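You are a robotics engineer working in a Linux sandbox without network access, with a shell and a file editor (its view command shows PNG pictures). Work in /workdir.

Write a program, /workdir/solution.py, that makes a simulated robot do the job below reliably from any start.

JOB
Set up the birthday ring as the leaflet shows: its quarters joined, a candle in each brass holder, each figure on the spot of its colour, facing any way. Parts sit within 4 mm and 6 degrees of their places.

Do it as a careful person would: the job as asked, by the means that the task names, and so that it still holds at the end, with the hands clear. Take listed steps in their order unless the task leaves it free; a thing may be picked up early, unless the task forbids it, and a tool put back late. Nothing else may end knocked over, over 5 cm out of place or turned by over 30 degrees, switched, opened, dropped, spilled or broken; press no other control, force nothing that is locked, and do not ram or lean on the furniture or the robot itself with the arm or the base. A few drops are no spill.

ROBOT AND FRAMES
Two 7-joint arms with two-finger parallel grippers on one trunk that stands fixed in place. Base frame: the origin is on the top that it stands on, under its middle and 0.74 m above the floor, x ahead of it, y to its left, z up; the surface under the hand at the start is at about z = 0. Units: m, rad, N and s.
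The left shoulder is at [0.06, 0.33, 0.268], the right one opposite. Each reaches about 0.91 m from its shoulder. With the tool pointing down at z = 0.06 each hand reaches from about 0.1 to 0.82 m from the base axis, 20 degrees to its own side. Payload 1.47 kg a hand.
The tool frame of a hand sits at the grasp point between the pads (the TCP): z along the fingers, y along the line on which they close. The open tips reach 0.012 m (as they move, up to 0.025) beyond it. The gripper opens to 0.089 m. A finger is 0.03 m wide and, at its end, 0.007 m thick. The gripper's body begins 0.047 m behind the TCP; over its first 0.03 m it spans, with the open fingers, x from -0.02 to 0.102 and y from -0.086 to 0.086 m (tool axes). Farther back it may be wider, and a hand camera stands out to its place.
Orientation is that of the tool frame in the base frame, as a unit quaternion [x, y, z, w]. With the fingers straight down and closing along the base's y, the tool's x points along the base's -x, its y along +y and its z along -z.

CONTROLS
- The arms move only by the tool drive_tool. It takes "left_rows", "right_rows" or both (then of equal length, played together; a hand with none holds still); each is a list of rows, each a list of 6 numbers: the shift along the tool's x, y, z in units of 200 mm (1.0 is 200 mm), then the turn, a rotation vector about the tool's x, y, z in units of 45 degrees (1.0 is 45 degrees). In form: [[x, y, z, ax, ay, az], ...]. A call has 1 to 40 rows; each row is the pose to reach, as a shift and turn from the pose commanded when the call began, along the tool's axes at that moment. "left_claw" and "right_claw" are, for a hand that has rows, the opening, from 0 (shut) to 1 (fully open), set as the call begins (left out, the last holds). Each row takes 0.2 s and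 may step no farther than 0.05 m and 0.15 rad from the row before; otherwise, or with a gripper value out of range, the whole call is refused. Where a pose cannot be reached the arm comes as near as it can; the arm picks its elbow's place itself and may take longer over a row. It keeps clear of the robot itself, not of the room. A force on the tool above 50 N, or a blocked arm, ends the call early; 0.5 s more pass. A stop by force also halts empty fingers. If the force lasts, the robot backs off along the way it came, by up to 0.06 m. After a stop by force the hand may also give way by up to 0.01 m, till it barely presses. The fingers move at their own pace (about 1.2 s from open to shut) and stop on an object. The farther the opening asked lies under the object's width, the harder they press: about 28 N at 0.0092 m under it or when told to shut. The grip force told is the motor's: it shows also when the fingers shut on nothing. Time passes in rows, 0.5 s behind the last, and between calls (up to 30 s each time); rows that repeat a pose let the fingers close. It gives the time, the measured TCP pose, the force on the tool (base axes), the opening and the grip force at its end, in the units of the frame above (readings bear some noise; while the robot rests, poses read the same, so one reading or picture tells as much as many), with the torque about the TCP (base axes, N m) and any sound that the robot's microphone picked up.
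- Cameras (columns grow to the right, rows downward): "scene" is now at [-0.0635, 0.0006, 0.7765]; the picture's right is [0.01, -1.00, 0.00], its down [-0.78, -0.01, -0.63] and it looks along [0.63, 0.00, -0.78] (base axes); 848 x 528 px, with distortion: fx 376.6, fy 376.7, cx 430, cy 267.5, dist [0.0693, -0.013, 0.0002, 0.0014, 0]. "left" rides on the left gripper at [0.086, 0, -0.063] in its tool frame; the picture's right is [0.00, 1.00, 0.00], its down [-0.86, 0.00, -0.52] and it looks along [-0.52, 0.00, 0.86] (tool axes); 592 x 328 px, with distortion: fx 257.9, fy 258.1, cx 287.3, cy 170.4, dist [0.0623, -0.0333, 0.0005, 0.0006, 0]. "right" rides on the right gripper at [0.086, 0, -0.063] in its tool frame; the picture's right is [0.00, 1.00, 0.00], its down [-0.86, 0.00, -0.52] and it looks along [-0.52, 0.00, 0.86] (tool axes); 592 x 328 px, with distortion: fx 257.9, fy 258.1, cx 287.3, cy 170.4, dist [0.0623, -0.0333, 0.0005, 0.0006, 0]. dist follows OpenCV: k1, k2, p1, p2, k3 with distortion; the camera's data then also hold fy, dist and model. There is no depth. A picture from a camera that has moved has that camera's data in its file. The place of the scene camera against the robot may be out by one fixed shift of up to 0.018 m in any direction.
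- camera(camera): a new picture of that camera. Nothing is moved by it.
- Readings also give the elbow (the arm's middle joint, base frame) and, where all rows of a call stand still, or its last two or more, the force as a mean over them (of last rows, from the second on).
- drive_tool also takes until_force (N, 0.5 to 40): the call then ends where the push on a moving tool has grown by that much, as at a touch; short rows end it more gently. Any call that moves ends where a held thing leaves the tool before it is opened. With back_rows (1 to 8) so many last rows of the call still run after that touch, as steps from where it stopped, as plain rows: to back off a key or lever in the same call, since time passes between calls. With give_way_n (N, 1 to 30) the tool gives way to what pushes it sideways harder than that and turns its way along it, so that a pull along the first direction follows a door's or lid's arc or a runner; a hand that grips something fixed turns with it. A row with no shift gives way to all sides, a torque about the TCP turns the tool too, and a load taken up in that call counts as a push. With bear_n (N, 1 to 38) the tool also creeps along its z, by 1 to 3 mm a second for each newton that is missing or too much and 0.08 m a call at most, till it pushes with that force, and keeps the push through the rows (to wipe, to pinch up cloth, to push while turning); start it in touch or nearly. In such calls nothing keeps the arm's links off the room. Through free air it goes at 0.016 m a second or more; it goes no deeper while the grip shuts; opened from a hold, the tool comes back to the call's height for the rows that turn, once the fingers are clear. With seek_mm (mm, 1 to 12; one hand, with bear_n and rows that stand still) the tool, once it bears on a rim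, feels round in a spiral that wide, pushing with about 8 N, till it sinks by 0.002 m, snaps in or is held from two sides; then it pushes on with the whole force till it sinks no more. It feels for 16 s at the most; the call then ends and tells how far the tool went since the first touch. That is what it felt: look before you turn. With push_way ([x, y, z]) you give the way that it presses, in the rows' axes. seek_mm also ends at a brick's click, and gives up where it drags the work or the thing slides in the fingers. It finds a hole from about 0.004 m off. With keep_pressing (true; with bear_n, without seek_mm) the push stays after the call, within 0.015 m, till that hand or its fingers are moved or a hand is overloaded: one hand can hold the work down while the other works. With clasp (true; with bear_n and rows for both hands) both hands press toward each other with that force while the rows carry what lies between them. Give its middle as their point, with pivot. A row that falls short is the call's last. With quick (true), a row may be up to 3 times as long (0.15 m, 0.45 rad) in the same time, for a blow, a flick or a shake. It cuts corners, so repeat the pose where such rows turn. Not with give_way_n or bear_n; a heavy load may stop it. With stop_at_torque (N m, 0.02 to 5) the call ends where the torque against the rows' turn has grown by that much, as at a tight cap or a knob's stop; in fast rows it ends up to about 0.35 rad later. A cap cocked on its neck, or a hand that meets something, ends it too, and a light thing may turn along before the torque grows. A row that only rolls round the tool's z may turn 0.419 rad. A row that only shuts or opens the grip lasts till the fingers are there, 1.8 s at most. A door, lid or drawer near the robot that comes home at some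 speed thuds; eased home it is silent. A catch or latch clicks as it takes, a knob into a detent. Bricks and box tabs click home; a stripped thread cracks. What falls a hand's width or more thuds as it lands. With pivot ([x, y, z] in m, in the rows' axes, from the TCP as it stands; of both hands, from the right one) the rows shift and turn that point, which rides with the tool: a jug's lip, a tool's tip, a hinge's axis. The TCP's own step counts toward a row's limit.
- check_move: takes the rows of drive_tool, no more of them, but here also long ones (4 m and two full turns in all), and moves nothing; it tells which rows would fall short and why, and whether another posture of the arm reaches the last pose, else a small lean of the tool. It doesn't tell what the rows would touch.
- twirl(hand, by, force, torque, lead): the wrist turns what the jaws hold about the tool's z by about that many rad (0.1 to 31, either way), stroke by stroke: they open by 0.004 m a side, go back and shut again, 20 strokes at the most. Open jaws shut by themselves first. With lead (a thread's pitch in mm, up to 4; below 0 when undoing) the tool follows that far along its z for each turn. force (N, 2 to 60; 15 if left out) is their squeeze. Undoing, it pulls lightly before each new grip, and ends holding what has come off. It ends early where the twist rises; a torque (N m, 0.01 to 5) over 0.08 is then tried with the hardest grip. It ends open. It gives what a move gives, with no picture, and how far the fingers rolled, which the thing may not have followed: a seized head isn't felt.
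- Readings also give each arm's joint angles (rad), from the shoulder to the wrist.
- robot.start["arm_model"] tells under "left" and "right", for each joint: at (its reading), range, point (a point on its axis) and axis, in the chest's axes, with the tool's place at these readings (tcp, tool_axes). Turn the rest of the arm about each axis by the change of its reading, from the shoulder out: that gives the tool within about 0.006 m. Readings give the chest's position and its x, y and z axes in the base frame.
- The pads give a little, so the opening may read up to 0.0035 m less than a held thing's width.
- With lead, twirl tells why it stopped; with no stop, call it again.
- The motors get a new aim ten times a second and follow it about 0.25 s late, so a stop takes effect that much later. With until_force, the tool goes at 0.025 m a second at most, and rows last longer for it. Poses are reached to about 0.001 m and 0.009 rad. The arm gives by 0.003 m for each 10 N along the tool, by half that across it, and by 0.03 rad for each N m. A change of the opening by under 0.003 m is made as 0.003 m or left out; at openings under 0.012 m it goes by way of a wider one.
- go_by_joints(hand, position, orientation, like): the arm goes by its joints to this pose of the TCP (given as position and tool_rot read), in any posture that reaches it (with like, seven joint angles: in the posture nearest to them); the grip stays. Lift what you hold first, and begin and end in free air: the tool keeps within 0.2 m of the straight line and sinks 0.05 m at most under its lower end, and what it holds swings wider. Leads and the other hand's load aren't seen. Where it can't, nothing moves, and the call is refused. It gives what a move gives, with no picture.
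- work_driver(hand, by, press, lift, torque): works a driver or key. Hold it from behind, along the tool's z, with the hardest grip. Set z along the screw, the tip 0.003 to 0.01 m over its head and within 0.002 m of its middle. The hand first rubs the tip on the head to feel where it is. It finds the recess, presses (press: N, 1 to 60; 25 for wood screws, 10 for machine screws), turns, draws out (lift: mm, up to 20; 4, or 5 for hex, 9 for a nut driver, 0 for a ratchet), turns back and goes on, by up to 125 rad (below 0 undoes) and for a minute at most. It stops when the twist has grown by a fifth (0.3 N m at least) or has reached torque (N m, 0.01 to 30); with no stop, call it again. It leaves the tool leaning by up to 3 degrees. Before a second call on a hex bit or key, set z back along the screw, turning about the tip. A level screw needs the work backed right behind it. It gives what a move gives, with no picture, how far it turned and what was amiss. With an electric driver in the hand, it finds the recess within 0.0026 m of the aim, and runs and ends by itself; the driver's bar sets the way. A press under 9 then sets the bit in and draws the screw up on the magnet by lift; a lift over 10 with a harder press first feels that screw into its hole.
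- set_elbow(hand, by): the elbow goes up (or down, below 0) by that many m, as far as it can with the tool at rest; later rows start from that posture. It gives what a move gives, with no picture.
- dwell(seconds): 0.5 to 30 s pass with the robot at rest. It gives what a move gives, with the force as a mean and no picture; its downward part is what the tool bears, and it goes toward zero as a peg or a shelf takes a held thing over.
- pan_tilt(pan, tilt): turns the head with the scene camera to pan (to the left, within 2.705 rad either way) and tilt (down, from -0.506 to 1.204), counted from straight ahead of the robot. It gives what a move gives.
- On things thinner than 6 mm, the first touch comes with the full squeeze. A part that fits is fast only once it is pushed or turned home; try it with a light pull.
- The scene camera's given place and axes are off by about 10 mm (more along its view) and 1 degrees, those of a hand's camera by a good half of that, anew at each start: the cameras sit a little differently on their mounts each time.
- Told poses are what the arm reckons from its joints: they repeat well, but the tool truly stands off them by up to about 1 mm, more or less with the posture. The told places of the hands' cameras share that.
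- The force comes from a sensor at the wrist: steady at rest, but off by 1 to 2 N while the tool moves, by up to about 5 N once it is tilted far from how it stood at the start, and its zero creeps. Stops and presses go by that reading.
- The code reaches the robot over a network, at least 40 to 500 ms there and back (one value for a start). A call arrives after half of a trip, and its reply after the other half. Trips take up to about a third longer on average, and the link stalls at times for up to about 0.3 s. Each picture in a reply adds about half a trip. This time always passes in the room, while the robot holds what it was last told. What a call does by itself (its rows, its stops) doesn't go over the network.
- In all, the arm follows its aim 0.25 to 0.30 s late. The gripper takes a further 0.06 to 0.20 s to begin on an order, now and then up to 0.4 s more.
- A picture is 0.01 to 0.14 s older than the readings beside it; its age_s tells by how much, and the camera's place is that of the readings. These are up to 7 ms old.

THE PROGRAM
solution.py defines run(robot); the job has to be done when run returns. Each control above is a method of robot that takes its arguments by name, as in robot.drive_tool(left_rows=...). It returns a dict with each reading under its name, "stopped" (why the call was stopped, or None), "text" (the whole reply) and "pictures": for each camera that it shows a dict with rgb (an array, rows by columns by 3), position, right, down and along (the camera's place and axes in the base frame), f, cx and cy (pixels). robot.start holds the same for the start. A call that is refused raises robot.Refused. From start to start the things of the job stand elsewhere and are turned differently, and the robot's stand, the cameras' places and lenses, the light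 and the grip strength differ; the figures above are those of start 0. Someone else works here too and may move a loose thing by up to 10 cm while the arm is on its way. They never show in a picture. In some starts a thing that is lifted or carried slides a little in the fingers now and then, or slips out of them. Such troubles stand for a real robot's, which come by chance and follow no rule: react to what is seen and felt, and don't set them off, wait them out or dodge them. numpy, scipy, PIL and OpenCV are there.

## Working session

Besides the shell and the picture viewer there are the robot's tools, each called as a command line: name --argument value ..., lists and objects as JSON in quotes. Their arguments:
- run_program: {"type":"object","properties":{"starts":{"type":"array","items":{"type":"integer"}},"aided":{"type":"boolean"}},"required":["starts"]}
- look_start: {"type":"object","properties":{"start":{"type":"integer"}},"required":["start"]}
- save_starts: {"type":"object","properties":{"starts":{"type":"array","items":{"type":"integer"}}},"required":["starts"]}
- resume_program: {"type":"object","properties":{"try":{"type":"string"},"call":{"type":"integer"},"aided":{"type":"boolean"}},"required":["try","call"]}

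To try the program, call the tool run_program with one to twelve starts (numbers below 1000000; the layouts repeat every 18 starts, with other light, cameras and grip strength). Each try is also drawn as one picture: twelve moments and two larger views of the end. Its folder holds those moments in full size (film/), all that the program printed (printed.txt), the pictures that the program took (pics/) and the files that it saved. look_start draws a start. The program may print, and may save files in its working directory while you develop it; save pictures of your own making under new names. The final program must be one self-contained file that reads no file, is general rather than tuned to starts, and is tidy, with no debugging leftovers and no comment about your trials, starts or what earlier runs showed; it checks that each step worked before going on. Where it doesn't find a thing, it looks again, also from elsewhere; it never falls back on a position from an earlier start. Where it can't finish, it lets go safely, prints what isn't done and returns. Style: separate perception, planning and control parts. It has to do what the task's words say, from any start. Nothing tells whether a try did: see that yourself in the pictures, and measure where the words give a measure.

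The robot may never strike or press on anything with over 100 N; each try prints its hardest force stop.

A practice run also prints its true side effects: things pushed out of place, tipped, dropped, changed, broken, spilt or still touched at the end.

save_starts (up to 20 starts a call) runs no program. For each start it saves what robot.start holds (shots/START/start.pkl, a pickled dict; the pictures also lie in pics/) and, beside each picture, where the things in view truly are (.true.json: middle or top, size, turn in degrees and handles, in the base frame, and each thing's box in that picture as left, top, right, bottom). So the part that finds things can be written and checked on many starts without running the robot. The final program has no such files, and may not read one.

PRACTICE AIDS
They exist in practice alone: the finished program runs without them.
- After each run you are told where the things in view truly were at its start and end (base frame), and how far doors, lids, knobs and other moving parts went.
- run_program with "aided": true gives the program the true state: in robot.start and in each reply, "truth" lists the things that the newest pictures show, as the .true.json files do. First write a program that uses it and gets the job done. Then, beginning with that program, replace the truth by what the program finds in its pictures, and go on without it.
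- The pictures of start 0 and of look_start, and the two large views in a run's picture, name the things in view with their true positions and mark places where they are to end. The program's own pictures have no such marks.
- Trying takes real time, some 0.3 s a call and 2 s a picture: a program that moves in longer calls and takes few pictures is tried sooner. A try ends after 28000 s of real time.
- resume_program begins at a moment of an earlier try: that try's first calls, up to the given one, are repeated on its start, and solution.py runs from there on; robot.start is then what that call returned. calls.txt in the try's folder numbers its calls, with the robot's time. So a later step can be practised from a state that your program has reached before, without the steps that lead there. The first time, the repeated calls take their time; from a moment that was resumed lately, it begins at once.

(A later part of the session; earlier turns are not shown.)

```bash
cd /workdir && cat src/a_head.py src/b_geom.py
```

```text
"""Sets up the wooden birthday ring in the order of its leaflet.

The file has five parts: geometry (models of the parts and of the robot),
perception (colours, pose fitting, search), planning (grasps, free space, the
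ring's site), control (guarded moves, pick, insert) and the job itself.
Lengths are in metres and angles in radians, but outlines are given in mm.
"""
import itertools
from dataclasses import dataclass, field
from functools import lru_cache

import cv2
import numpy as np
from scipy import ndimage
from scipy.spatial import ConvexHull
from scipy.spatial.distance import cdist
from scipy.spatial.transform import Rotation

MM = 1e-3
DEG = np.pi / 180
UP = np.array([0.0, 0.0, 1.0])


# =============================================================================
# Geometry: poses
# =============================================================================

def rotation(vector):
    """Rotation matrix of a rotation vector."""
    return cv2.Rodrigues(np.asarray(vector, float))[0]


def rotation_vector(matrix):
    return Rotation.from_matrix(matrix).as_rotvec()


def rot_x(angle):
    return rotation([angle, 0, 0])


def rot_y(angle):
    return rotation([0, angle, 0])


def rot_z(angle):
    return rotation([0, 0, angle])


def pose(position=(0, 0, 0), axes=None):
    """A 4 x 4 pose from a position and a rotation matrix."""
    result = np.eye(4)
    result[:3, 3] = position
    if axes is not None:
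        result[:3, :3] = axes
    return result


def inverse(T):
    return pose(-T[:3, :3].T @ T[:3, 3], T[:3, :3].T)


def apply(T, points):
    return np.asarray(points) @ T[:3, :3].T + T[:3, 3]


def shifted(T, shift):
    return pose(T[:3, 3] + shift, T[:3, :3])


def turned(T, vector, about):
    """The pose turned by a rotation vector about a point."""
    turn = rotation(vector)
    return pose(about + turn @ (T[:3, 3] - about), turn @ T[:3, :3])


def unit(vector):
    vector = np.asarray(vector, float)
    return vector / (np.linalg.norm(vector, axis=-1, keepdims=True) + 1e-12)


def wrap(angle):
    return (angle + np.pi) % (2 * np.pi) - np.pi


def swing(start, end):
    """The shortest rotation vector that takes one direction to another."""
    axis = np.cross(start, end)
    if np.linalg.norm(axis) < 1e-9 and np.dot(start, end) < 0:
        return np.pi * unit(np.cross(start, [0.6, 0.8, 0.1]))
    return unit(axis) * np.arctan2(np.linalg.norm(axis), np.dot(start, end))


def difference(first, second, point):
    """How far a point moves, and by what angle, between two poses of one thing."""
    motion = second @ inverse(first)
    return np.linalg.norm(apply(motion, point) - point), np.linalg.norm(rotation_vector(motion[:3, :3]))


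def tilt_of(T):
    """The angle between a part's axis and the vertical."""
    return np.arccos(np.clip(T[2, 2], -1, 1))


def yaw_of(T):
    return np.arctan2(T[1, 0], T[0, 0])


def polar(radius, angle):
    return np.array([radius * np.cos(angle), radius * np.sin(angle), 0.0])


def tool_axes(azimuth, lean=(0, 0, 0)):
    """Fingers down and the camera towards the azimuth, then leant by a level rotation vector."""
    return rotation(lean) @ rot_z(azimuth) @ np.diag([1.0, -1.0, -1.0])


def azimuth_and_lean(T):
    """The inverse of tool_axes."""
    lean = swing(-UP, T[:3, 2])
    return yaw_of(rotation(-lean) @ T[:3, :3]), lean


def righted(T):
    """The pose turned upright about its origin."""
    return turned(T, swing(T[:3, 2], UP), T[:3, 3])


SPINS = np.array([pose(axes=rot_z(degrees * DEG)) for degrees in range(0, 360, 15)])


# =============================================================================
# Geometry: shapes as unions of convex solids
# =============================================================================

MATERIALS = ("red", "green", "blue", "yellow", "orange", "pink", "purple", "white", "brass",
             "bore", "wax", "brown", "wood", "board", "table", "floor", "black", "hole")
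MATERIAL = {name: index for index, name in enumerate(MATERIALS)}


class Shape:
    """Convex solids, each given as (material, corners in mm), with samples of edges and faces."""

    def __init__(self, solids, spacing=1.5 * MM, sidedness=1):
        self.sidedness = sidedness
        hulls = [ConvexHull(np.array(corners, float) * MM) for _, corners in solids]
        planes = [np.unique(hull.equations.round(7), axis=0) for hull in hulls]
        self.materials = np.array([MATERIAL[material] for material, _ in solids])
        self.planes = np.concatenate(planes)
        self.first_plane = np.cumsum([0] + [len(block) for block in planes[:-1]])
        self.solid_corners = [hull.points[hull.vertices] for hull in hulls]
        self.corners = np.concatenate(self.solid_corners)
        self.middle = (self.corners.min(0) + self.corners.max(0)) / 2
        self.half_size = self.corners.max(0) - self.middle
        self.radius = np.linalg.norm(self.corners - self.middle, axis=1).max()
        self._sample_edges(hulls, spacing)
        self._sample_faces(hulls, 2 * spacing)
        outline = np.concatenate([self.corners, self.edge_points])
        cells = np.floor(outline / min(2 * spacing, 5 * MM))
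        self.probes = outline[np.unique(cells, axis=0, return_index=True)[1]]

    def _sample_edges(self, hulls, spacing):
        rows = []
        for index, hull in enumerate(hulls):
            normals = hull.equations[:, :3]
            for face, side in itertools.product(range(len(normals)), range(3)):
                other = hull.neighbors[face, side]
                if other < face or normals[face] @ normals[other] > 0.9999:
                    continue
                a, b = hull.points[np.delete(hull.simplices[face], side)]
                count = max(1, round(np.linalg.norm(b - a) / spacing))
                for share in (np.arange(count) + 0.5) / count:
                    rows.append([*(a + share * (b - a)), *unit(b - a),
                                 *normals[face], *normals[other], index])
        rows = np.array(rows)
        points, first, second = rows[:, :3], rows[:, 6:9], rows[:, 9:12]
        material = self.materials[rows[:, 12].astype(int)]
        seam = np.zeros(len(rows), bool)
        for probe in (points + 2e-5 * (first - second), points + 2e-5 * (second - first)):
            seam |= ((self.solid_distances(probe) < 0)
                     & (self.materials == material[:, None])).any(1)
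        self.edge_points, self.edge_tangents = points[~seam], rows[~seam, 3:6]
        self.edge_normals = first[~seam], second[~seam]
        self.edge_materials = material[~seam]

    def _sample_faces(self, hulls, spacing):
        corners = np.concatenate([hull.points[hull.simplices] for hull in hulls])
        normals = np.concatenate([hull.equations[:, :3] for hull in hulls])
        materials = np.repeat(self.materials, [len(hull.simplices) for hull in hulls])
        sides = corners[:, 1:] - corners[:, :1]
        areas = np.cumsum(np.linalg.norm(np.cross(sides[:, 0], sides[:, 1]), axis=1) / 2)
        steps = np.arange(0.5, areas[-1] / spacing ** 2)
        face = np.searchsorted(areas, steps * spacing ** 2)
        shares = np.outer(steps, [0.754877666, 0.569840291]) % 1
        shares = np.where(shares.sum(1, keepdims=True) > 1, 1 - shares, shares)
        points = corners[face, 0] + np.einsum("nk,nkd->nd", shares, sides[face])
        bare = self.solid_distances(points + 2e-5 * normals[face]).min(1) > 0
        self.face_points, self.face_normals = points[bare], normals[face][bare]
        self.face_materials = materials[face][bare]

    def solid_distances(self, points):
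        """For each point and solid a lower bound of their distance, negative inside."""
        heights = points @ self.planes[:, :3].T + self.planes[:, 3]
        return np.maximum.reduceat(heights, self.first_plane, axis=1)

    def distance(self, points, far=0.03):
        """A lower bound of the distance to the nearest point, up to far."""
        points = points[(np.abs(points - self.middle) < self.half_size + far).all(1)]
        return min(far, self.solid_distances(points).min()) if len(points) else far

    def cast(self, origin, directions):
        """For rays in the shape's frame: where each enters (inf if it misses) and the material."""
        slope = (directions @ self.planes[:, :3].T).astype(np.float32)
        height = (self.planes[:, :3] @ origin + self.planes[:, 3]).astype(np.float32)
        slope[slope == 0] = 1e-12
        reach = -height / slope
        enter = np.maximum.reduceat(np.where(slope < 0, reach, 0), self.first_plane, axis=1)
        leave = np.minimum.reduceat(np.where(slope > 0, reach, np.inf), self.first_plane, axis=1)
        enter[enter >= leave] = np.inf
        depth = enter.min(1)
        return depth, np.where(np.isfinite(depth), self.materials[enter.argmin(1)], -1)


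def circle(radius, middle=(0, 0), count=24):
    angles = np.arange(count) * 2 * np.pi / count
    return np.c_[np.cos(angles), np.sin(angles)] * radius + middle


def prism(outline, low, high):
    return [(x, y, z) for x, y in outline for z in (low, high)]


def box(xs, ys, zs):
    return list(itertools.product(xs, ys, zs))


def cutout(outline):
    """A piece of a figure: an outline in x and z, as thick as the figures are."""
    return [(x, y, z) for x, z in outline for y in (-6, 6)]


def taper(low, low_half_width, high, high_half_width):
    return cutout([(-low_half_width, low), (low_half_width, low),
                   (-high_half_width, high), (high_half_width, high)])


# =============================================================================
# Geometry: the parts of the birthday ring
# =============================================================================

RING_INNER, RING_MIDDLE, RING_OUTER = 85.6 * MM, 110 * MM, 134.4 * MM
RING_HEIGHT = 20 * MM
PEG_LENGTH = 14 * MM
HOLDER_HEIGHT = 29 * MM
CANDLE_SEAT = 15 * MM
FIGURE_THICKNESS = 12 * MM

# Each quarter's place in the ring, and the spots beside its tenon and beside its socket.
QUARTERS = {"blue": (0, "green", "white"), "red": (90 * DEG, "yellow", "pink"),
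            "green": (-90 * DEG, "orange", "blue"), "yellow": (180 * DEG, "purple", "red")}
# The colour of each figure's spot, in the order of the leaflet.
FIGURES = {"star": "yellow", "boat": "blue", "tree": "green", "lighthouse": "white",
           "house": "purple", "four": "red", "heart": "pink", "fish": "orange"}

FURNITURE = ("table", "counter", "leaflet", "peg board", "quarter board")
# The floors of the holes in each kind of thing that has any.
HOLES = {"peg board": np.array(box((-111, -37, 37, 111), (-93, -31, 31, 93), (6,))) * MM,
         "holder": np.array([CANDLE_SEAT * UP]),
         **dict.fromkeys(QUARTERS, np.array([polar(RING_MIDDLE, degrees * DEG) for degrees in (-30, 30, 0)])
                         + (RING_HEIGHT - PEG_LENGTH) * UP)}


def quarter_solids(colour):
    """A quarter about the ring's centre, with x through its middle and the tenon at -45 degrees."""
    def arc(radius, degrees):
        return polar(radius / MM, degrees * DEG)[:2]

    def at_end(degrees, outline):
        return [rot_z(degrees * DEG)[:2, :2] @ point for point in outline]

    inner, outer = RING_INNER / MM, RING_OUTER / MM
    bounds = np.linspace(-41, 37, 17)
    slices = [[arc(RING_INNER, degrees), arc(RING_OUTER, degrees)] for degrees in bounds]
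    outlines = [first + second for first, second in zip(slices, slices[1:])]
    socket_floor = at_end(45, [(inner - 0.9, -12.3), (outer - 0.5, -12.3)])
    outlines += [
        slices[0] + at_end(-45, [(inner, 0.6), (outer, 0.6)]),
        at_end(-45, [(103.6, 0.6), (116.4, 0.6), (119.3, -10.7), (100.7, -10.7)]),
        slices[-1] + socket_floor,
        socket_floor[:1] + at_end(45, [(inner, -0.6), (102.4, -0.6), (99.3, -12.3)]),
        socket_floor[1:] + at_end(45, [(outer, -0.6), (117.6, -0.6), (120.7, -12.3)])]
    solids = [(colour, prism(outline, 0, 20)) for outline in outlines]
    for degrees, spot in zip((-30, 30), QUARTERS[colour][1:]):
        solids.append((spot, prism(circle(17, arc(RING_MIDDLE, degrees), 40), 20, 20.05)))
    for degrees in (-30, 0, 30):
        solids.append(("hole", prism(circle(9, arc(RING_MIDDLE, degrees)), 19, 20.1)))
    return solids


def figure_solids(name):
    """A figure over the foot of its peg, with x along its width."""
    def star_point(angle):
        corners = [(0, 0), (8.6, -36 * DEG), (20.6, 0), (8.6, 36 * DEG)]
        return cutout([polar(radius, angle + off)[:2] + (0, 45.5) for radius, off in corners])

    def heart_half(side):
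        return cutout([*circle(10.5, (8.3 * side, 50)), (0, 25.2)])

    def stem(colour, height):
        return colour, box((-4, 4), (-5.9, 5.9), (17, height))

    bodies = {
        "star": [stem("blue", 38)] + [("yellow", star_point((90 + 72 * k) * DEG)) for k in range(5)],
        "boat": [("blue", taper(17, 12, 29.5, 19.8)), ("brown", taper(29.5, 2, 71, 2)),
                 ("red", cutout([(-2, 33.4), (-16.1, 33.4), (-2, 61.2)])),
                 ("white", cutout([(2, 33.4), (18.7, 33.4), (2, 69)]))],
        "tree": [stem("brown", 27), ("green", taper(27, 18.6, 46, 7)),
                 ("green", taper(46, 13.4, 71, 0))],
        "lighthouse": [("white", taper(17, 12, 32, 9.6)), ("red", taper(32, 9.6, 44, 8.3)),
                       ("white", taper(44, 8.3, 58, 6.8)), ("yellow", taper(58, 5, 66, 5)),
                       ("black", taper(66, 8, 75, 0))],
        "house": [("purple", taper(17, 14, 43, 14)), ("white", taper(43, 18.4, 61, 0))],
        "four": [("red", box((-9.8, -0.8), (-6, 6), (17, 71))), ("red", taper(31, 18, 39, 18)),
                 ("red", cutout([(-0.8, 71), (-0.8, 56.5), (10, 39), (18, 39)]))],
        "heart": [stem("green", 31), ("pink", heart_half(-1)), ("pink", heart_half(1))],
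        "fish": [stem("blue", 31), ("orange", cutout(circle((14.7, 12), (-5.3, 41)))),
                 ("orange", cutout([(7, 41), (20, 29.5), (20, 52.5)]))]}
    return [("wood", prism(circle(7.3), 0, 14)), ("wood", prism(circle(11), 14, 17))] + bodies[name]


def round_solids(name):
    """A holder or a candle over its foot."""
    if name == "holder":
        return [("brass", prism(circle(7.3), 0, 14)), ("brass", prism(circle(10.5), 14, 29)),
                ("bore", prism(circle(7.1), 29, 29.05))]
    return [("wax", prism(circle(6), 0, 80) + prism(circle(4.6), 80, 85.5)
             + prism(circle(1.5), 80, 90))]


def furniture_solids(name):
    """The boards about their middles, the leaflet over its foot, the rest about the table's far left corner."""
    return {
        "table": [("table", box((-900, 0), (-860, 0), (-0.3, 0)))],
        "counter": [("white", box((-900, -171), (25, 500), (-100, 145))),
                    ("white", box((-900, -152), (7, 500), (145, 170))),
                    ("black", box((-900, -152), (75, 500), (170, 600)))],
        "leaflet": [("white", [(x, y, z) for x, z in ((0, 0), (-150, 270), (-150, 0)) for y in (-215, 215)])],
        "quarter board": [("board", box((-149, 149), (-114, 114), (0, 9)))],
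        "peg board": [("board", box((-139, 139), (-118, 118), (0, 20)))]
        + [("hole", prism(circle(8, hole / MM, 12), 19, 20.1)) for hole in HOLES["peg board"][:, :2]]}[name]


@lru_cache(maxsize=None)
def shape_of(kind):
    if kind in FURNITURE:
        return Shape(furniture_solids(kind), 4 * MM if "board" in kind else 10 * MM)
    if kind in QUARTERS:
        return Shape(quarter_solids(kind), 2 * MM)
    return Shape(figure_solids(kind)) if kind in FIGURES else Shape(round_solids(kind), sidedness=0)


@dataclass(eq=False)
class Part:
    """A part of the set: its kind, its pose (None while it is lost) and whether it is in place."""
    kind: str
    T: np.ndarray = None
    placed: bool = False
    last_seen: np.ndarray = None

    def forget(self):
        self.last_seen, self.T, self.placed = self.middle, None, False

    @property
    def shape(self):
        return shape_of(self.kind)

    @property
    def middle(self):
        return apply(self.T, self.shape.middle)

    @property
    def upright(self):
        return tilt_of(self.T) < 20 * DEG


# =============================================================================
# Geometry: the robot
# =============================================================================

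MAX_GAP = 0.0888
PAD_HALF_WIDTH = 15.5 * MM
CAMERA_PLACE = np.array([0.086, 0, -0.063])


def fingertip_reach(gap):
    """How far the fingertips lie beyond the TCP; the linkage swings them out as they close."""
    return 0.012 + 0.055 * (np.sqrt(1 - ((gap / 2 - 0.009) / 0.055) ** 2) - 0.764)


@lru_cache(maxsize=None)
def hand_shape(gap_mm, fingers_only=False):
    """The gripper, its camera and the flange in the tool frame, at an opening in whole mm."""
    tip, half = fingertip_reach(gap_mm * MM) / MM, gap_mm / 2
    solids = []
    for side in (-1, 1):
        def slab(half_width, outline):
            return [(x, side * y, z) for x in (-half_width, half_width) for y, z in outline]

        pad = [(half, tip - 39), (half + 7, tip - 39), (half, tip - 2), (half + 7, tip - 2)]
        solids += [slab(15.5, pad) + slab(13.5, [(half, tip), (half + 7, tip)]),
                   slab(8.5, [(half + y, tip - z) for y in (7, 13.5) for z in (8, 42)]),
                   slab(15, [(half + 1, tip - 39), (half + 16, tip - 39), (half + 18, tip - 46),
                             (min(half + 20, 45), -50), (min(half + 2, 30), -50)])]
        if not fingers_only:
            elbow = min(half + 51, half * 0.75 + 55)
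            solids.append(slab(10, [(half + 16, tip - 42), (half + 33, tip - 58), (half + 10, -50),
                                    (elbow, -37 - 0.013 * half ** 2), (elbow, -48 - 0.011 * half ** 2),
                                    (50, -62 - 0.55 * half)]))
    if not fingers_only:
        def section(back, front, half_width, z):
            return [(x, y * side, z) for side in (-1, 1) for x, y in (
                (back, half_width - 14), (back + 10, half_width),
                (front - 10, half_width), (front, half_width - 14))]

        solids += [section(-22, 30, 47, -46) + section(-25, 33, 54, -56)
                   + section(-33, 36, 52, -105) + section(-39, 39, 45, -152),
                   box((-61, -25), (-18, 18), (-121, -81)),
                   [(x, y, z) for x, z in ((71, -78), (90, -99), (112, -86), (100, -64), (86, -66))
                    for y in (-16, 16)],
                   [(x, y, z) for x, z in ((35, -127), (35, -112), (80, -82), (86, -94))
                    for y in (-7, 7)],
                   prism(circle(41, count=12), -200, -150), box((-12, 12), (-55, 55), (-177, -152))]
    return Shape([("black", corners) for corners in solids], 5 * MM)


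class Kinematics:
    """One arm's joints, from the model that the robot tells."""

    def __init__(self, model, chest):
        self.zero = np.array(model["at"])
        self.limits = np.array(model["range"])
        self.points = np.array(model["point"]) + chest
        self.axes = unit(model["axis"])
        self.tool = pose(np.array(model["tcp"]) + chest,
                         Rotation.from_matrix(np.array(model["tool_axes"]).T).as_matrix())
        self.shoulder, self.sense = self.points[0], np.sign(self.axes[0, 2])

    def forward(self, joints):
        """The tool's pose, and a point on each joint's axis and that axis."""
        turn, shift = np.eye(3), np.zeros(3)
        points, axes = np.empty((7, 3)), np.empty((7, 3))
        for index, change in enumerate(joints - self.zero):
            points[index], axes[index] = turn @ self.points[index] + shift, turn @ self.axes[index]
            turn = turn @ rotation(self.axes[index] * change)
            shift = points[index] - turn @ self.points[index]
        return pose(shift, turn) @ self.tool, points, axes

    def heading(self, position):
        return np.arctan2(*(position - self.shoulder)[1::-1])

    def solve(self, T, joints, swivel=1.0):
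        """The nearest joints that reach a pose, as the arm picks them, or None; swivel weighs the upper arm's roll."""
        joints = np.array(joints, float)
        for _ in range(30):
            reached, points, axes = self.forward(joints)
            turn = cv2.Rodrigues(T[:3, :3] @ reached[:3, :3].T)[0].ravel()
            error = np.r_[T[:3, 3] - reached[:3, 3], 0.3 * turn]
            if np.abs(error).max() < 3e-4:
                return joints
            jacobian = np.c_[np.cross(axes, reached[:3, 3] - points), 0.3 * axes].T
            jacobian[:, 2] *= swivel
            step = jacobian.T @ np.linalg.solve(jacobian @ jacobian.T + 2e-4 * np.eye(6), error)
            step[2] *= swivel
            joints += step * min(1, 0.5 / np.abs(step).max())
        return None

    def posture(self, T):
        """The plain, elbow-up joints for a pose, or None where they come near a limit."""
        heading = self.heading(T[:3, 3])
        azimuth, lean = azimuth_and_lean(T)
        roll = wrap(azimuth - heading)
        joints = np.array([self.sense * heading, 0.3, 0, 1.9, 0, 0.95, -self.sense * roll])
        steps = 1 + int(np.linalg.norm(lean) / (20 * DEG))
        for share in np.arange(1, steps + 1) / steps:
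            axes = tool_axes(azimuth, share * lean)
            # The wrist's place is kept while the tool is leant, so that no step is out of reach.
            position = T[:3, 3] + 0.25 * (axes[:, 2] - T[:3, 2])
            joints = self.solve(pose(position, axes), joints, 0.3)
            if joints is None:
                return None
        return joints if self.at_ease(joints, 0.25) else None

    def at_ease(self, joints, margin):
        """Whether all joints keep this far from their limits and the elbow from being stretched."""
        room = np.minimum(joints - self.limits[:, 0], self.limits[:, 1] - joints)
        return room.min() > margin and joints[3] > 0.4 + margin

    def links(self, joints):
        """Points along the middle of the upper arm, and of the forearm and the wrist."""
        tool, points, _ = self.forward(joints)
        flange = apply(tool, (0, 0, -0.21))
        return np.linspace(points[1], points[3], 12), np.concatenate([
            np.linspace(points[3], points[5], 8), np.linspace(points[5], flange, 3)])

    def line(self, start, end, joints=None, step=0.04, turn=0.13):
        """Poses along a straight line; the tool rolls the way that keeps its joint in range."""
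        (first, first_lean), (last, last_lean) = azimuth_and_lean(start), azimuth_and_lean(end)
        first = wrap(first - self.heading(start[:3, 3]))
        last = wrap(last - self.heading(end[:3, 3]))
        if joints is not None:
            first = wrap(first + self.sense * joints[6]) - self.sense * joints[6]
        shift = end[:3, 3] - start[:3, 3]
        angle = (abs(last - first + self.heading(end[:3, 3]) - self.heading(start[:3, 3]))
                 + np.linalg.norm(last_lean - first_lean))
        count = 1 + int(max(np.linalg.norm(shift) / step, angle / turn))
        poses = []
        for share in np.arange(1, count + 1) / count:
            position = start[:3, 3] + share * shift
            azimuth = self.heading(position) + first + share * (last - first)
            poses.append(pose(position, tool_axes(azimuth, first_lean + share * (last_lean - first_lean))))
        return poses
```

```bash
cd /workdir && cat src/g_grasp.py src/h_space.py
```

```text
# =============================================================================
# Planning: grasps
# =============================================================================

FINGER_PLAY = 5 * MM


@dataclass(eq=False)
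class Grasp:
    """The tool's pose in a part's frame, the width between the pads and how poor a hold it is."""
    T: np.ndarray
    width: float
    cost: float = 0

    @property
    def opening(self):
        return self.width + 2 * FINGER_PLAY

    @property
    def hand(self):
        return hand_shape(round(self.opening / MM))


def pinches_of(kind):
    """Ways to pinch a part: the point, the line of closing, the greatest width and a cost."""
    x, y, _ = np.eye(3)
    if kind in QUARTERS:
        return [(polar(RING_MIDDLE, degrees * DEG) + 10 * MM * UP, polar(1, degrees * DEG), 0.053,
                 abs(degrees) / 15) for degrees in (0, -10, 10, -20, 20)]
    if kind == "holder":
        return [(22.5 * MM * UP, y, 0.023, 0)]
    if kind == "candle":
        return [(height * MM * UP, y, 0.014, cost) for height, cost in ((55, 0), (72, 0.5), (38, 0.5))]
    corners = shape_of(kind).corners
    widest = corners[np.abs(corners[:, 0]) > np.abs(corners[:, 0]).max() - 0.7 * MM, 2].mean()
    return [(44 * MM * UP, y, FIGURE_THICKNESS + 2 * MM, 0), (max(widest, 27 * MM) * UP, x, 0.05, 1.5)]


@lru_cache(maxsize=None)
def grasps_of(kind):
    """All grasps of a kind of part, and their poses as one array."""
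    shape, grasps = shape_of(kind), []
    pitches = range(-30, 31, 10) if kind in QUARTERS else range(-150, 151, 10)
    depths = {6: 0, 3.5: 0.6} if kind in (*QUARTERS, "holder") else {13: 0, 7: 0.3, 3.5: 0.8}
    for (point, line, most, cost), pitch, depth, aside in itertools.product(
            pinches_of(kind), pitches, depths, (0, -10, 10)):
        ahead = rotation(line * pitch * DEG) @ -UP
        axes = np.c_[np.cross(line, ahead), line, ahead]
        local = (shape.edge_points - point) @ axes + np.array([aside, 0, -depth]) * MM
        between = local[(np.abs(local[:, 0]) < PAD_HALF_WIDTH) & (np.abs(local[:, 2] + 0.0195) < 0.0195), 1]
        if len(between) == 0 or np.ptp(between) > most or (aside and kind in QUARTERS):
            continue
        width, middle = np.ptp(between), (between.min() + between.max()) / 2
        origin = point + axes @ (-aside * MM, middle, depth * MM - fingertip_reach(width))
        for flip in (0, np.pi) if shape.sidedness else (0,):
            grasp = Grasp(pose(origin, axes @ rot_z(flip)), width, cost + depths[depth] + 0.06 * abs(aside))
            if grasp.hand.distance(apply(inverse(grasp.T), shape.probes)) > 2 * MM:
                grasps += [Grasp(pose(axes=rot_z(spin * DEG)) @ grasp.T, width, grasp.cost)
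                           for spin in range(0, 1 if shape.sidedness else 360, 15)]
    return grasps, np.array([grasp.T for grasp in grasps])


def levelled(part):
    """The part's pose, spun about its axis so that the pads of a lying part are equally high."""
    if part.upright:
        return part.T
    spin = np.arctan2(part.T[2, 1], part.T[2, 0])
    if part.shape.sidedness:
        spin = wrap(2 * spin + np.pi) / 2
        spin *= abs(spin) < 10 * DEG
    return part.T @ pose(axes=rot_z(spin))


def lean_costs(tools):
    """What it costs to hold the tool in each of these poses; infinite where it leans too far."""
    lean = np.arccos(np.clip(-tools[:, 2, 2], -1, 1)) / (30 * DEG)
    return np.where((lean < 2.2) & (np.abs(tools[:, 2, 1]) < 0.35), 0.4 * lean + 0.4 * lean ** 2, np.inf)


# =============================================================================
# Planning: free space
# =============================================================================

LEAST_GAP = 1.5 * MM
FOREARM_ROOM, UPPER_ARM_ROOM = 0.068, 0.085
BLOCKER_COST = 8


class Surroundings:
    """Distances from a moving shape to the things of a scene."""

    def __init__(self, scene, without=()):
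        self.table = scene.furniture["table"]
        things = scene.things(without)
        self.fixed = [(thing, inverse(thing.T)) for thing in things if thing.kind in FURNITURE]
        self.parts = [thing for thing in things if thing.kind not in FURNITURE]
        self.points = [apply(part.T, part.shape.probes) for part in self.parts]
        self.middles = np.array([part.middle for part in self.parts]).reshape(-1, 3)
        self.radii = np.array([part.shape.radius for part in self.parts])

    def measure(self, shape, T, gaps, far=0.02, only_loose=False):
        """Lowers each thing's entry in gaps to its distance from the shape."""
        local, found = inverse(T), {}
        near = shape.solid_distances(apply(local, self.middles)).min(1) < self.radii + far
        for index in np.flatnonzero(near):
            if not (only_loose and self.parts[index].placed):
                found[self.parts[index]] = shape.distance(apply(local, self.points[index]), far)
        if not only_loose:
            points = apply(T, shape.probes)
            found[self.table] = points[:, 2].min()
            for thing, own in self.fixed:
                found[thing] = thing.shape.distance(apply(own, points), far)
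        for thing, gap in found.items():
            gaps[thing] = min(gap, gaps.get(thing, far))
        return gaps

    def measure_links(self, links, gaps):
        upper_arm, forearm = links
        for thing, own in self.fixed:
            gap = thing.shape.distance(apply(own, forearm), 0.1) - FOREARM_ROOM
            if thing.kind == "leaflet":
                gap = min(gap, cdist(apply(own, upper_arm), thing.shape.probes).min() - UPPER_ARM_ROOM)
            gaps[thing] = min(gap, gaps.get(thing, gap))
        return gaps


def crowding(gaps, wish):
    """The cost of coming nearer to things than wished, and the loose parts that would be hit."""
    cost, blockers = 0, []
    for thing, gap in gaps.items():
        if gap >= LEAST_GAP:
            cost += (0.3 if thing.kind == "table" else 2) * max(0, 1 - gap / wish) ** 2
        elif thing.kind in FURNITURE or thing.placed:
            return np.inf, []
        else:
            cost += BLOCKER_COST * (1.5 if thing.kind == "candle" else 1)
            blockers.append(thing)
    return cost, blockers


@dataclass
class Access:
    """Tool poses from where a part is taken or released out into the open, and their cost."""
    way: list
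    cost: float
    blockers: list


def find_access(around, kinematics, tool, grasp, shape, budget=np.inf):
    """The cheapest way into a tool pose and out again, with the part or without; None if too dear."""
    def measure(T, gaps, lifted):
        around.measure(grasp.hand, T, gaps)
        if lifted:
            near = around.measure(shape, T @ inverse(grasp.T), {})
            gaps.update({thing: min(gap + 3 * MM, gaps.get(thing, 1)) for thing, gap in near.items()})
        return crowding(gaps, 8 * MM)[0] < budget

    first, gaps = [shifted(tool, rise * UP) for rise in (0, 0.012, 0.024)], {}
    if not measure(tool, gaps, False):
        return None
    joints = kinematics.posture(tool)
    if joints is None:
        return None
    around.measure_links(kinematics.links(joints), gaps)
    if not (measure(first[1], gaps, False) and measure(first[2], gaps, True)):
        return None
    home = polar(-0.3, kinematics.heading(tool[:3, 3]))
    best = None
    for extra, direction in ((0, UP), (0.1, unit(UP - tool[:3, 2])), (0.2, unit(UP + home)), (0.2, -tool[:3, 2])):
        if best and best.cost <= crowding(gaps, 8 * MM)[0] + extra:
            break
        way, along = first + [shifted(first[-1], direction * 0.018 * k) for k in (1, 2, 3, 4)], dict(gaps)
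        top = kinematics.solve(way[-1], joints)
        if top is not None and kinematics.at_ease(top, 0.2) and all(measure(T, along, True) for T in way[3:]):
            cost, blockers = crowding(around.measure_links(kinematics.links(top), along), 8 * MM)
            if cost + extra < (best.cost if best else budget):
                best = Access(way, cost + extra, blockers)
    return best


def find_route(around, kinematics, joints, start, end, carried):
    """Tool poses from start to end that keep clear of the scene; None if there are none.

    carried lists the shapes that move along, each with its pose in the tool frame.
    """
    def at_height(T, height):
        return shifted(T, max(0, height - T[2, 3]) * UP)

    def follow(corners):
        poses, gaps, bent = [], {}, joints
        for first, last in zip([start] + corners, corners + [end]):
            for T in kinematics.line(first, last, bent):
                bent = kinematics.solve(T, bent)
                if bent is None or not (kinematics.at_ease(bent, 0.1) or len(poses) < 4):
                    return np.inf, None
                around.measure_links(kinematics.links(bent), gaps)
                for shape, local in carried:
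                    around.measure(shape, T @ local, gaps)
                poses.append(T)
        cost, blockers = crowding(gaps, 18 * MM)
        return np.inf if blockers else cost, poses

    middle = (start[:3, 3] + end[:3, 3]) / 2
    hub = np.r_[0.54, np.clip(middle[1], -0.25, 0.22), 0.22]
    detours = [[at_height(start, height), at_height(end, height)] for height in (0, 0.15, 0.18, 0.21, 0.25)]
    for roll in (0, -90, 90):
        turning = pose(hub, tool_axes(kinematics.heading(hub) + roll * DEG))
        detours += [[at_height(start, 0.18), turning, at_height(end, 0.18)],
                    [pose(hub, start[:3, :3]), turning, pose(hub, end[:3, :3])]]
    best = np.inf, None
    for index, corners in enumerate(detours):
        if best[0] <= 0.15 * (index + 1):
            break
        cost, poses = follow(corners)
        best = min(best, (cost + 0.15 * index, poses), key=lambda pair: pair[0])
    return best[1]


def find_viewpoints(around, kinematics, view, point, count):
    """Tool poses from which a camera, of which a view is given, sees a point from several sides."""
    heading, found = kinematics.heading(point), []
    for roll in np.arange(-140, 141, 20) * DEG:
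        for height, back in ((0.15, 0), (0.19, 0), (0.16, 0.05), (0.2, 0.09), (0.2, -0.07), (0.26, 0.15)):
            T = pose(np.r_[point[:2], height] - polar(back, heading), tool_axes(heading + roll))
            joints = kinematics.posture(T) if view.would_frame(T, point) else None
            if joints is not None:
                gaps = around.measure_links(kinematics.links(joints), around.measure(hand_shape(89), T, {}))
                if min(gaps.values()) > 0.015:
                    found.append(T)
                    break
    picks = np.unique((np.arange(count) + 0.5) * len(found) // count) if found else []
    return [found[int(index)] for index in picks]


class Floor:
    """A map of the level places on the table and on the quarters' board, and of the room round them."""
    CELL = 4 * MM

    def __init__(self, scene, without=()):
        self.corner = WORK_AREA[0, :2] - 0.02
        size = np.int32((WORK_AREA[1, :2] + 0.02 - self.corner) / self.CELL)
        self.level = np.full(size, -1, np.float32)
        levels = {"table": 0, "quarter board": 9 * MM}
        for thing in sorted([scene.furniture["table"], *scene.things(without)],
                            key=lambda thing: levels.get(thing.kind, 1)):
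            for corners in thing.shape.solid_corners:
                cells = (apply(thing.T, corners)[:, 1::-1] - self.corner[::-1]) / self.CELL
                cv2.fillConvexPoly(self.level, cv2.convexHull(np.int32(cells)), levels.get(thing.kind, -1))
        self.level[[0, -1]] = self.level[:, [0, -1]] = -1
        self.room = sum(ndimage.distance_transform_edt(self.level == np.float32(level))
                        for level in levels.values()) * self.CELL

    def cells(self, points):
        index = np.clip(np.int32((points[..., :2] - self.corner) / self.CELL), 0, np.array(self.level.shape) - 1)
        return index[..., 0], index[..., 1]

    def spots(self, shape, attitude, yaws):
        """Resting poses of a shape all over the level places, and the room round each."""
        places = np.argwhere(self.room[::5, ::5] > 0.02) * 5 * self.CELL + self.corner
        turns = np.array([rot_z(yaw) @ attitude for yaw in yaws])
        outline = shape.probes[::1 + len(shape.probes) // 60] - shape.middle
        room = self.room[self.cells(places[:, None, None] + (outline @ turns.transpose(0, 2, 1))[..., :2])]
        poses = np.tile(np.eye(4), (len(places), len(turns), 1, 1))
        poses[..., :3, :3] = turns
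        poses[..., :2, 3] = places[:, None] - (turns @ shape.middle)[:, :2]
        poses[..., 2, 3] = self.level[self.cells(places)][:, None] - (shape.corners @ attitude[2]).min()
        return poses.reshape(-1, 4, 4), room.min(2).ravel()
```

```bash
cd /workdir && cat src/i_plan.py
```

```text
# =============================================================================
# Planning: where the parts go and how they get there
# =============================================================================

REGRASP_COST = 2.5


@dataclass(eq=False)
class Seat:
    """A place for a part: its pose, in its hosts' frames if it has any, and how deep it sinks in."""
    fits: list
    depth: float = 0
    final: bool = False
    cost: float = 0

    @property
    def hosts(self):
        return [host for host, _ in self.fits if host]

    @property
    def T(self):
        poses = [host.T @ local if host else local for host, local in self.fits]
        if len(poses) == 1:
            return pose(poses[0][:3, 3], rot_z(yaw_of(poses[0]))) if self.final else poses[0]
        own, wanted = self._joints(poses)
        axes = rot_z(np.arctan2(*np.subtract(*wanted)[1::-1]) - np.arctan2(*np.subtract(*own)[1::-1]))
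        return pose(wanted.mean(0) - axes @ own.mean(0), axes)

    def _joints(self, poses):
        """A quarter's joints with its hosts: in its own frame, and where the hosts want them."""
        own = np.array([polar(RING_MIDDLE, -yaw_of(local) / 2) for _, local in self.fits])
        return own, np.array([apply(T, joint) for T, joint in zip(poses, own)])

    def misfit(self, part):
        """How far a part is off this seat: sideways, upwards and by its turn."""
        own, wanted = np.zeros((1, 3)), self.T[None, :3, 3]
        turn = tilt_of(part.T)
        if part.kind in QUARTERS:
            if self.hosts:
                own, wanted = self._joints([host.T @ local for host, local in self.fits])
            turn = max(turn, abs(wrap(yaw_of(part.T) - yaw_of(self.T))))
        off = apply(part.T, own) - wanted
        return np.linalg.norm(off[:, :2], axis=1).max(), off[:, 2].max(), turn


def seats_for(scene, part, site):
    """The places in the ring that are ready to take a part."""
    placed = [other for other in scene.parts if other.placed and other is not part]
    if part.kind in QUARTERS:
        turns = [(host, wrap(QUARTERS[part.kind][0] - QUARTERS[host.kind][0]))
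                 for host in placed if host.kind in QUARTERS]
        fits = [(host, pose(axes=rot_z(turn))) for host, turn in turns if abs(turn) < 2]
        if fits:
            return [Seat(fits, RING_HEIGHT, True)]
        return [Seat([(None, site)], 0, True)] if part.kind == "blue" else []
    if part.kind == "candle":
        seats = [Seat([(host, pose(HOLES["holder"][0]))], HOLDER_HEIGHT - CANDLE_SEAT, True)
                 for host in placed if host.kind == "holder"]
    else:
        seats = [Seat([(host, pose(hole))], PEG_LENGTH, True) for host in placed if host.kind in QUARTERS
                 for hole, spot in zip(HOLES[host.kind], (*QUARTERS[host.kind][1:], None))
                 if spot == FIGURES.get(part.kind)]
    return [seat for seat in seats if not any(
        other.kind == part.kind and np.linalg.norm(other.T[:3, 3] - seat.T[:3, 3]) < 0.02 for other in placed)]


@dataclass
class Move:
    """A planned pick and place."""
    part: Part
    arm: "Arm"
    grasp: Grasp
    pick: Access
    seat: Seat
    release: Access
    cost: float

    @property
    def blockers(self):
        return self.pick.blockers + self.release.blockers


class Planner:
    """Chooses the ring's site and, for each part, the arm, the grasp and the next place."""

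    def __init__(self, scene, arms):
        self.scene, self.arms, self.site = scene, arms, None

    def choose_site(self):
        """Sets the ring's pose: clear of the furniture, in reach of both arms, with little to move."""
        scene = self.scene
        floor = Floor(scene, scene.parts)
        cells = np.argwhere((floor.room > RING_OUTER - 0.02) & (floor.level == 0))
        places = np.c_[(cells + 0.5) * floor.CELL + floor.corner, np.zeros(len(cells))]
        rim = np.array([polar(RING_OUTER, degrees * DEG) + 5 * MM * UP for degrees in range(0, 360, 5)])
        costs = np.zeros(len(places))
        for name, wish in (("peg board", 0.02), ("quarter board", 0.015), ("leaflet", 0.05)):
            thing = scene.furniture[name]
            if thing.T is not None:
                gaps = np.array([thing.shape.distance(apply(inverse(thing.T), rim + place), wish) for place in places])
                costs += 3 * (1 - gaps / wish) ** 2 + 30 * (gaps < 2 * MM)
        for arm in self.arms:
            reach = np.linalg.norm((places - arm.kinematics.shoulder)[:, :2], axis=1) + RING_MIDDLE
            costs += (np.maximum(reach - 0.64, 0) / 0.04) ** 2
        chosen = []
        for index in np.argsort(costs):
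            if len(chosen) < 10 and all(np.linalg.norm(places[index] - places[k]) > 0.011 for k in chosen):
                chosen.append(index)
        sites = [(costs[index] + self._site_cost(shifted(spin, places[index])), shifted(spin, places[index]))
                 for index in chosen for spin in SPINS]
        self.site = min(sites, key=lambda pair: pair[0])[1] if sites else None

    def adopt_site(self, blue):
        """Takes the blue quarter's pose as the site if it lies there or is joined; returns whether it did."""
        own = pose(blue.T[:3, 3] * (1, 1, 0), rot_z(yaw_of(blue.T)))
        shift, turn = difference(self.site, blue.T, blue.middle)
        joined = any(part.T is not None and difference(own @ pose(axes=rot_z(QUARTERS[part.kind][0])),
                                                       part.T, part.middle)[0] < 8 * MM
                     for part in self.scene.parts if part.kind in ("red", "green"))
        if joined or (shift < 6 * MM and turn < 3 * DEG):
            self.site = own
        return self.site is own

    def _site_cost(self, site):
        cost, gone, in_way = 0, [], set()
        for kind, (turn, *_) in QUARTERS.items():
            gone += self.scene.of_kind(kind)
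            around, T = Surroundings(self.scene, gone), site @ pose(axes=rot_z(turn))
            grasp = min(grasps_of(kind)[0], key=lambda grasp: grasp.cost + grasp.T[2, 2])
            gaps = around.measure(shape_of(kind), T, {}, only_loose=True)
            around.measure(hand_shape(round(grasp.opening / MM), True), T @ grasp.T, gaps)
            in_way |= {thing for thing, gap in gaps.items() if gap < 3 * MM and thing.kind not in FURNITURE}
            cost += min(3, crowding({thing: gap for thing, gap in gaps.items() if thing not in in_way}, 8 * MM)[0])
        return cost + sum(3 if thing.kind in QUARTERS else 1.5 * thing.upright for thing in in_way)

    def best_move(self, part, seats, budget=np.inf):
        """The cheapest way to take a part to one of the seats in one grasp; None if there is none."""
        around, (grasps, local) = Surroundings(self.scene, [part]), grasps_of(part.kind)
        tools, best = levelled(part) @ local, None
        if not seats:
            return None
        at_end = lean_costs(seats[0].T @ local)
        base = np.array([grasp.cost for grasp in grasps]) + lean_costs(tools)
        base[tools[:, 2, 3] + 0.023 * tools[:, 2, 2] - 0.0135 * np.abs(tools[:, 2, 0]) < 1 * MM] = np.inf
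        costs = np.array([base + arm_costs(arm, tools) for arm in self.arms])
        floor, crowded = min(seat.cost for seat in seats), {}
        for flat in np.argsort(costs + at_end, axis=None):
            which, index = np.unravel_index(flat, costs.shape)
            arm, grasp, spent = self.arms[which], grasps[index], costs[which, index]
            limit = best.cost - 0.6 if best else budget
            if not spent + at_end[index] + floor < limit:
                break
            left = limit - spent
            pick = find_access(around, arm.kinematics, tools[index], grasp, part.shape, left - at_end[index] - floor)
            found = pick and self.best_release(around, arm, part, grasp, seats, left - pick.cost, crowded)
            if found:
                seat, release, cost = found
                best = Move(part, arm, grasp, pick, seat, release, spent + pick.cost + cost)
        return best

    def best_release(self, around, arm, part, grasp, seats, budget=np.inf, crowded=None):
        """The cheapest seat for a held part: the seat, the way to it and their cost; or None."""
        crowded = {} if crowded is None else crowded
        spins = SPINS if part.kind not in QUARTERS and tilt_of(seats[0].T) < 0.1 else SPINS[:1]
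        tools = np.concatenate([seat.T @ spins @ grasp.T for seat in seats])
        costs = np.repeat([seat.cost for seat in seats], len(spins)) + lean_costs(tools) + arm_costs(arm, tools)
        best = None
        for index in np.argsort(costs)[:400]:
            seat = seats[index // len(spins)]
            limit = best[2] - 0.3 if best else budget
            if costs[index] >= limit:
                break
            left = limit - costs[index]
            if seat not in crowded:
                crowded[seat] = crowding(around.measure(part.shape, seat.T, {}, only_loose=True), 4 * MM)
            extra, blockers = crowded[seat]
            release = find_access(around, arm.kinematics, tools[index], grasp, part.shape, left - extra)
            if release:
                release.blockers += blockers
                extra += hiding_cost(around, tools[index], seat)
                if release.cost + extra < left:
                    best = seat, release, costs[index] + release.cost + extra
        return best

    def resting_seats(self, part, attitude, yaws, keep_off=(), count=16):
        """Roomy level spots for a part in an attitude, off the ring's site and off the given points."""
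        poses, room = Floor(self.scene, [part]).spots(part.shape, attitude, yaws)
        middles = poses[:, :3, :3] @ part.shape.middle + poses[:, :3, 3]
        standing = tilt_of(pose(axes=attitude)) < 0.1
        wish = 0.025 if part.kind in QUARTERS else 0.05 if standing else 0.07
        costs = 2 * np.maximum(0, 1 - room / wish) ** 2 + np.where(room < 8 * MM, np.inf, 0)
        costs += np.linalg.norm(middles - part.middle, axis=1) + np.maximum(0.38 - middles[:, 0], 0) * 25
        left_reach, right_reach = (np.linalg.norm((middles - arm.kinematics.shoulder)[:, :2], axis=1)
                                   for arm in self.arms)
        costs += (np.maximum(np.minimum(left_reach, right_reach) - 0.62, 0) / 0.06) ** 2
        if standing:
            outline = part.shape.probes[::1 + len(part.shape.probes) // 60]
            points = (outline @ poses[:, :3, :3].transpose(0, 2, 1) + poses[:, None, :3, 3])[..., :2]
            for point, radius, weight in [(self.site[:3, 3], RING_OUTER + 0.02, 4), *keep_off]:
                costs += weight * (np.linalg.norm(points - point[:2], axis=2).min(1) < radius)
        chosen = []
        for index in np.argsort(costs)[:3000]:
            apart = np.linalg.norm(middles[chosen] - middles[index], axis=1) > 0.05
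            if np.isfinite(costs[index]) and len(chosen) < count and (
                    apart | (np.abs(poses[chosen, :3, :3] - poses[index, :3, :3]).max((1, 2)) > 0.3)).all():
                chosen.append(index)
        return [Seat([(None, poses[index])], cost=costs[index]) for index in chosen]

    def set_aside(self, part, keep_off=()):
        """The next move on a part's way to stand upright at a free spot, or None."""
        if part.kind in QUARTERS:
            yaws = yaw_of(part.T) + np.arange(12) * 30 * DEG
            return self.best_move(part, self.resting_seats(part, np.eye(3), yaws, keep_off, 30))
        best = self.best_move(part, self.resting_seats(part, np.eye(3), [0], keep_off), 12 + 20 * part.upright)
        if part.upright or (best and best.cost < 8):
            return best
        return self.turn_first(part, keep_off, best.cost if best else np.inf) or best

    def turn_first(self, part, keep_off, budget):
        """A move that lays a part down where and how it can best be stood up next."""
        attitude, origin, scored = lying_attitude(part), part.T, []
        for yaw in np.arange(8) * 45 * DEG:
            for seat in self.resting_seats(part, attitude, [yaw], count=4):
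                part.T = seat.T
                after = self.best_move(part, self.resting_seats(part, np.eye(3), [0], keep_off),
                                       min([12] + [other.cost + 0.5 for other in scored]))
                part.T = origin
                if after:
                    scored.append(Seat(seat.fits, cost=after.cost + seat.cost / 3))
        return self.best_move(part, scored, budget + 1)

    def way_into(self, arm, tool):
        """A free way for an arm and its load into a tool pose, or None."""
        access = find_access(Surroundings(self.scene, [arm.load]), arm.kinematics, tool, arm.grasp, arm.load.shape)
        return access.way if access and not access.blockers else None

    def plan_rest(self, arm):
        """A free spot for what an arm holds, standing or else lying, and the way to it; or None."""
        part = arm.load
        part.T = arm.aim @ inverse(arm.grasp.T)
        around, yaws = Surroundings(self.scene, [part]), np.arange(8) * 45 * DEG
        attitudes = [(np.eye(3), yaws if part.kind in QUARTERS else [0])]
        for attitude, turns in attitudes + [(lying_attitude(part), yaws)] * (part.kind not in QUARTERS):
            seats = self.resting_seats(part, attitude, turns, count=30)
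            found = seats and self.best_release(around, arm, part, arm.grasp, seats, BLOCKER_COST + 2)
            if found and not found[1].blockers:
                return found[:2]
        return None

    def next_move(self, part):
        """The next move on a part's way into the ring: there at once, or to a better place first."""
        seats = seats_for(self.scene, part, self.site)
        if not seats:
            return None
        direct = self.best_move(part, seats)
        if direct and (direct.cost < 6 or part.upright):
            return direct
        aside = self.set_aside(part)
        return direct if direct and not (aside and aside.cost + REGRASP_COST < direct.cost) else aside


def lying_attitude(part):
    """How a part lies on a level place, with that side up which is the upper one now."""
    if part.shape.sidedness:
        return rot_x(np.copysign(95 * DEG, part.T[2, 1]))
    return rot_y(-90 * DEG) @ rot_z(-np.arctan2(part.T[2, 1], part.T[2, 0]))


def arm_costs(arm, tools):
    """Small costs for rolling the wrist far and for changing arms; infinite where it can't reach."""
    away = tools[:, :3, 3] - arm.kinematics.shoulder
    wrist = np.linalg.norm(away - 0.25 * tools[:, :3, 2], axis=1)
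    azimuth = np.arctan2(tools[:, 0, 1], -tools[:, 1, 1])
    roll = np.abs(wrap(azimuth - np.arctan2(away[:, 1], away[:, 0])))
    return np.where(wrist < 0.73, 0.12 * roll + 0.4 * arm.parked + np.maximum(wrist - 0.66, 0) * 15, np.inf)


def hiding_cost(around, tool, seat):
    """A cost if another part would stand between the hand's camera and the mouth of a seat."""
    mouth = seat.T[:3, 3] + seat.depth * UP
    sight = np.linspace(mouth, apply(shifted(tool, 0.03 * UP), CAMERA_PLACE), 30)[3:]
    return 0.7 * any(part.kind not in QUARTERS and part not in seat.hosts
                     and part.shape.distance(apply(inverse(part.T), sight)) < 4 * MM for part in around.parts)
```

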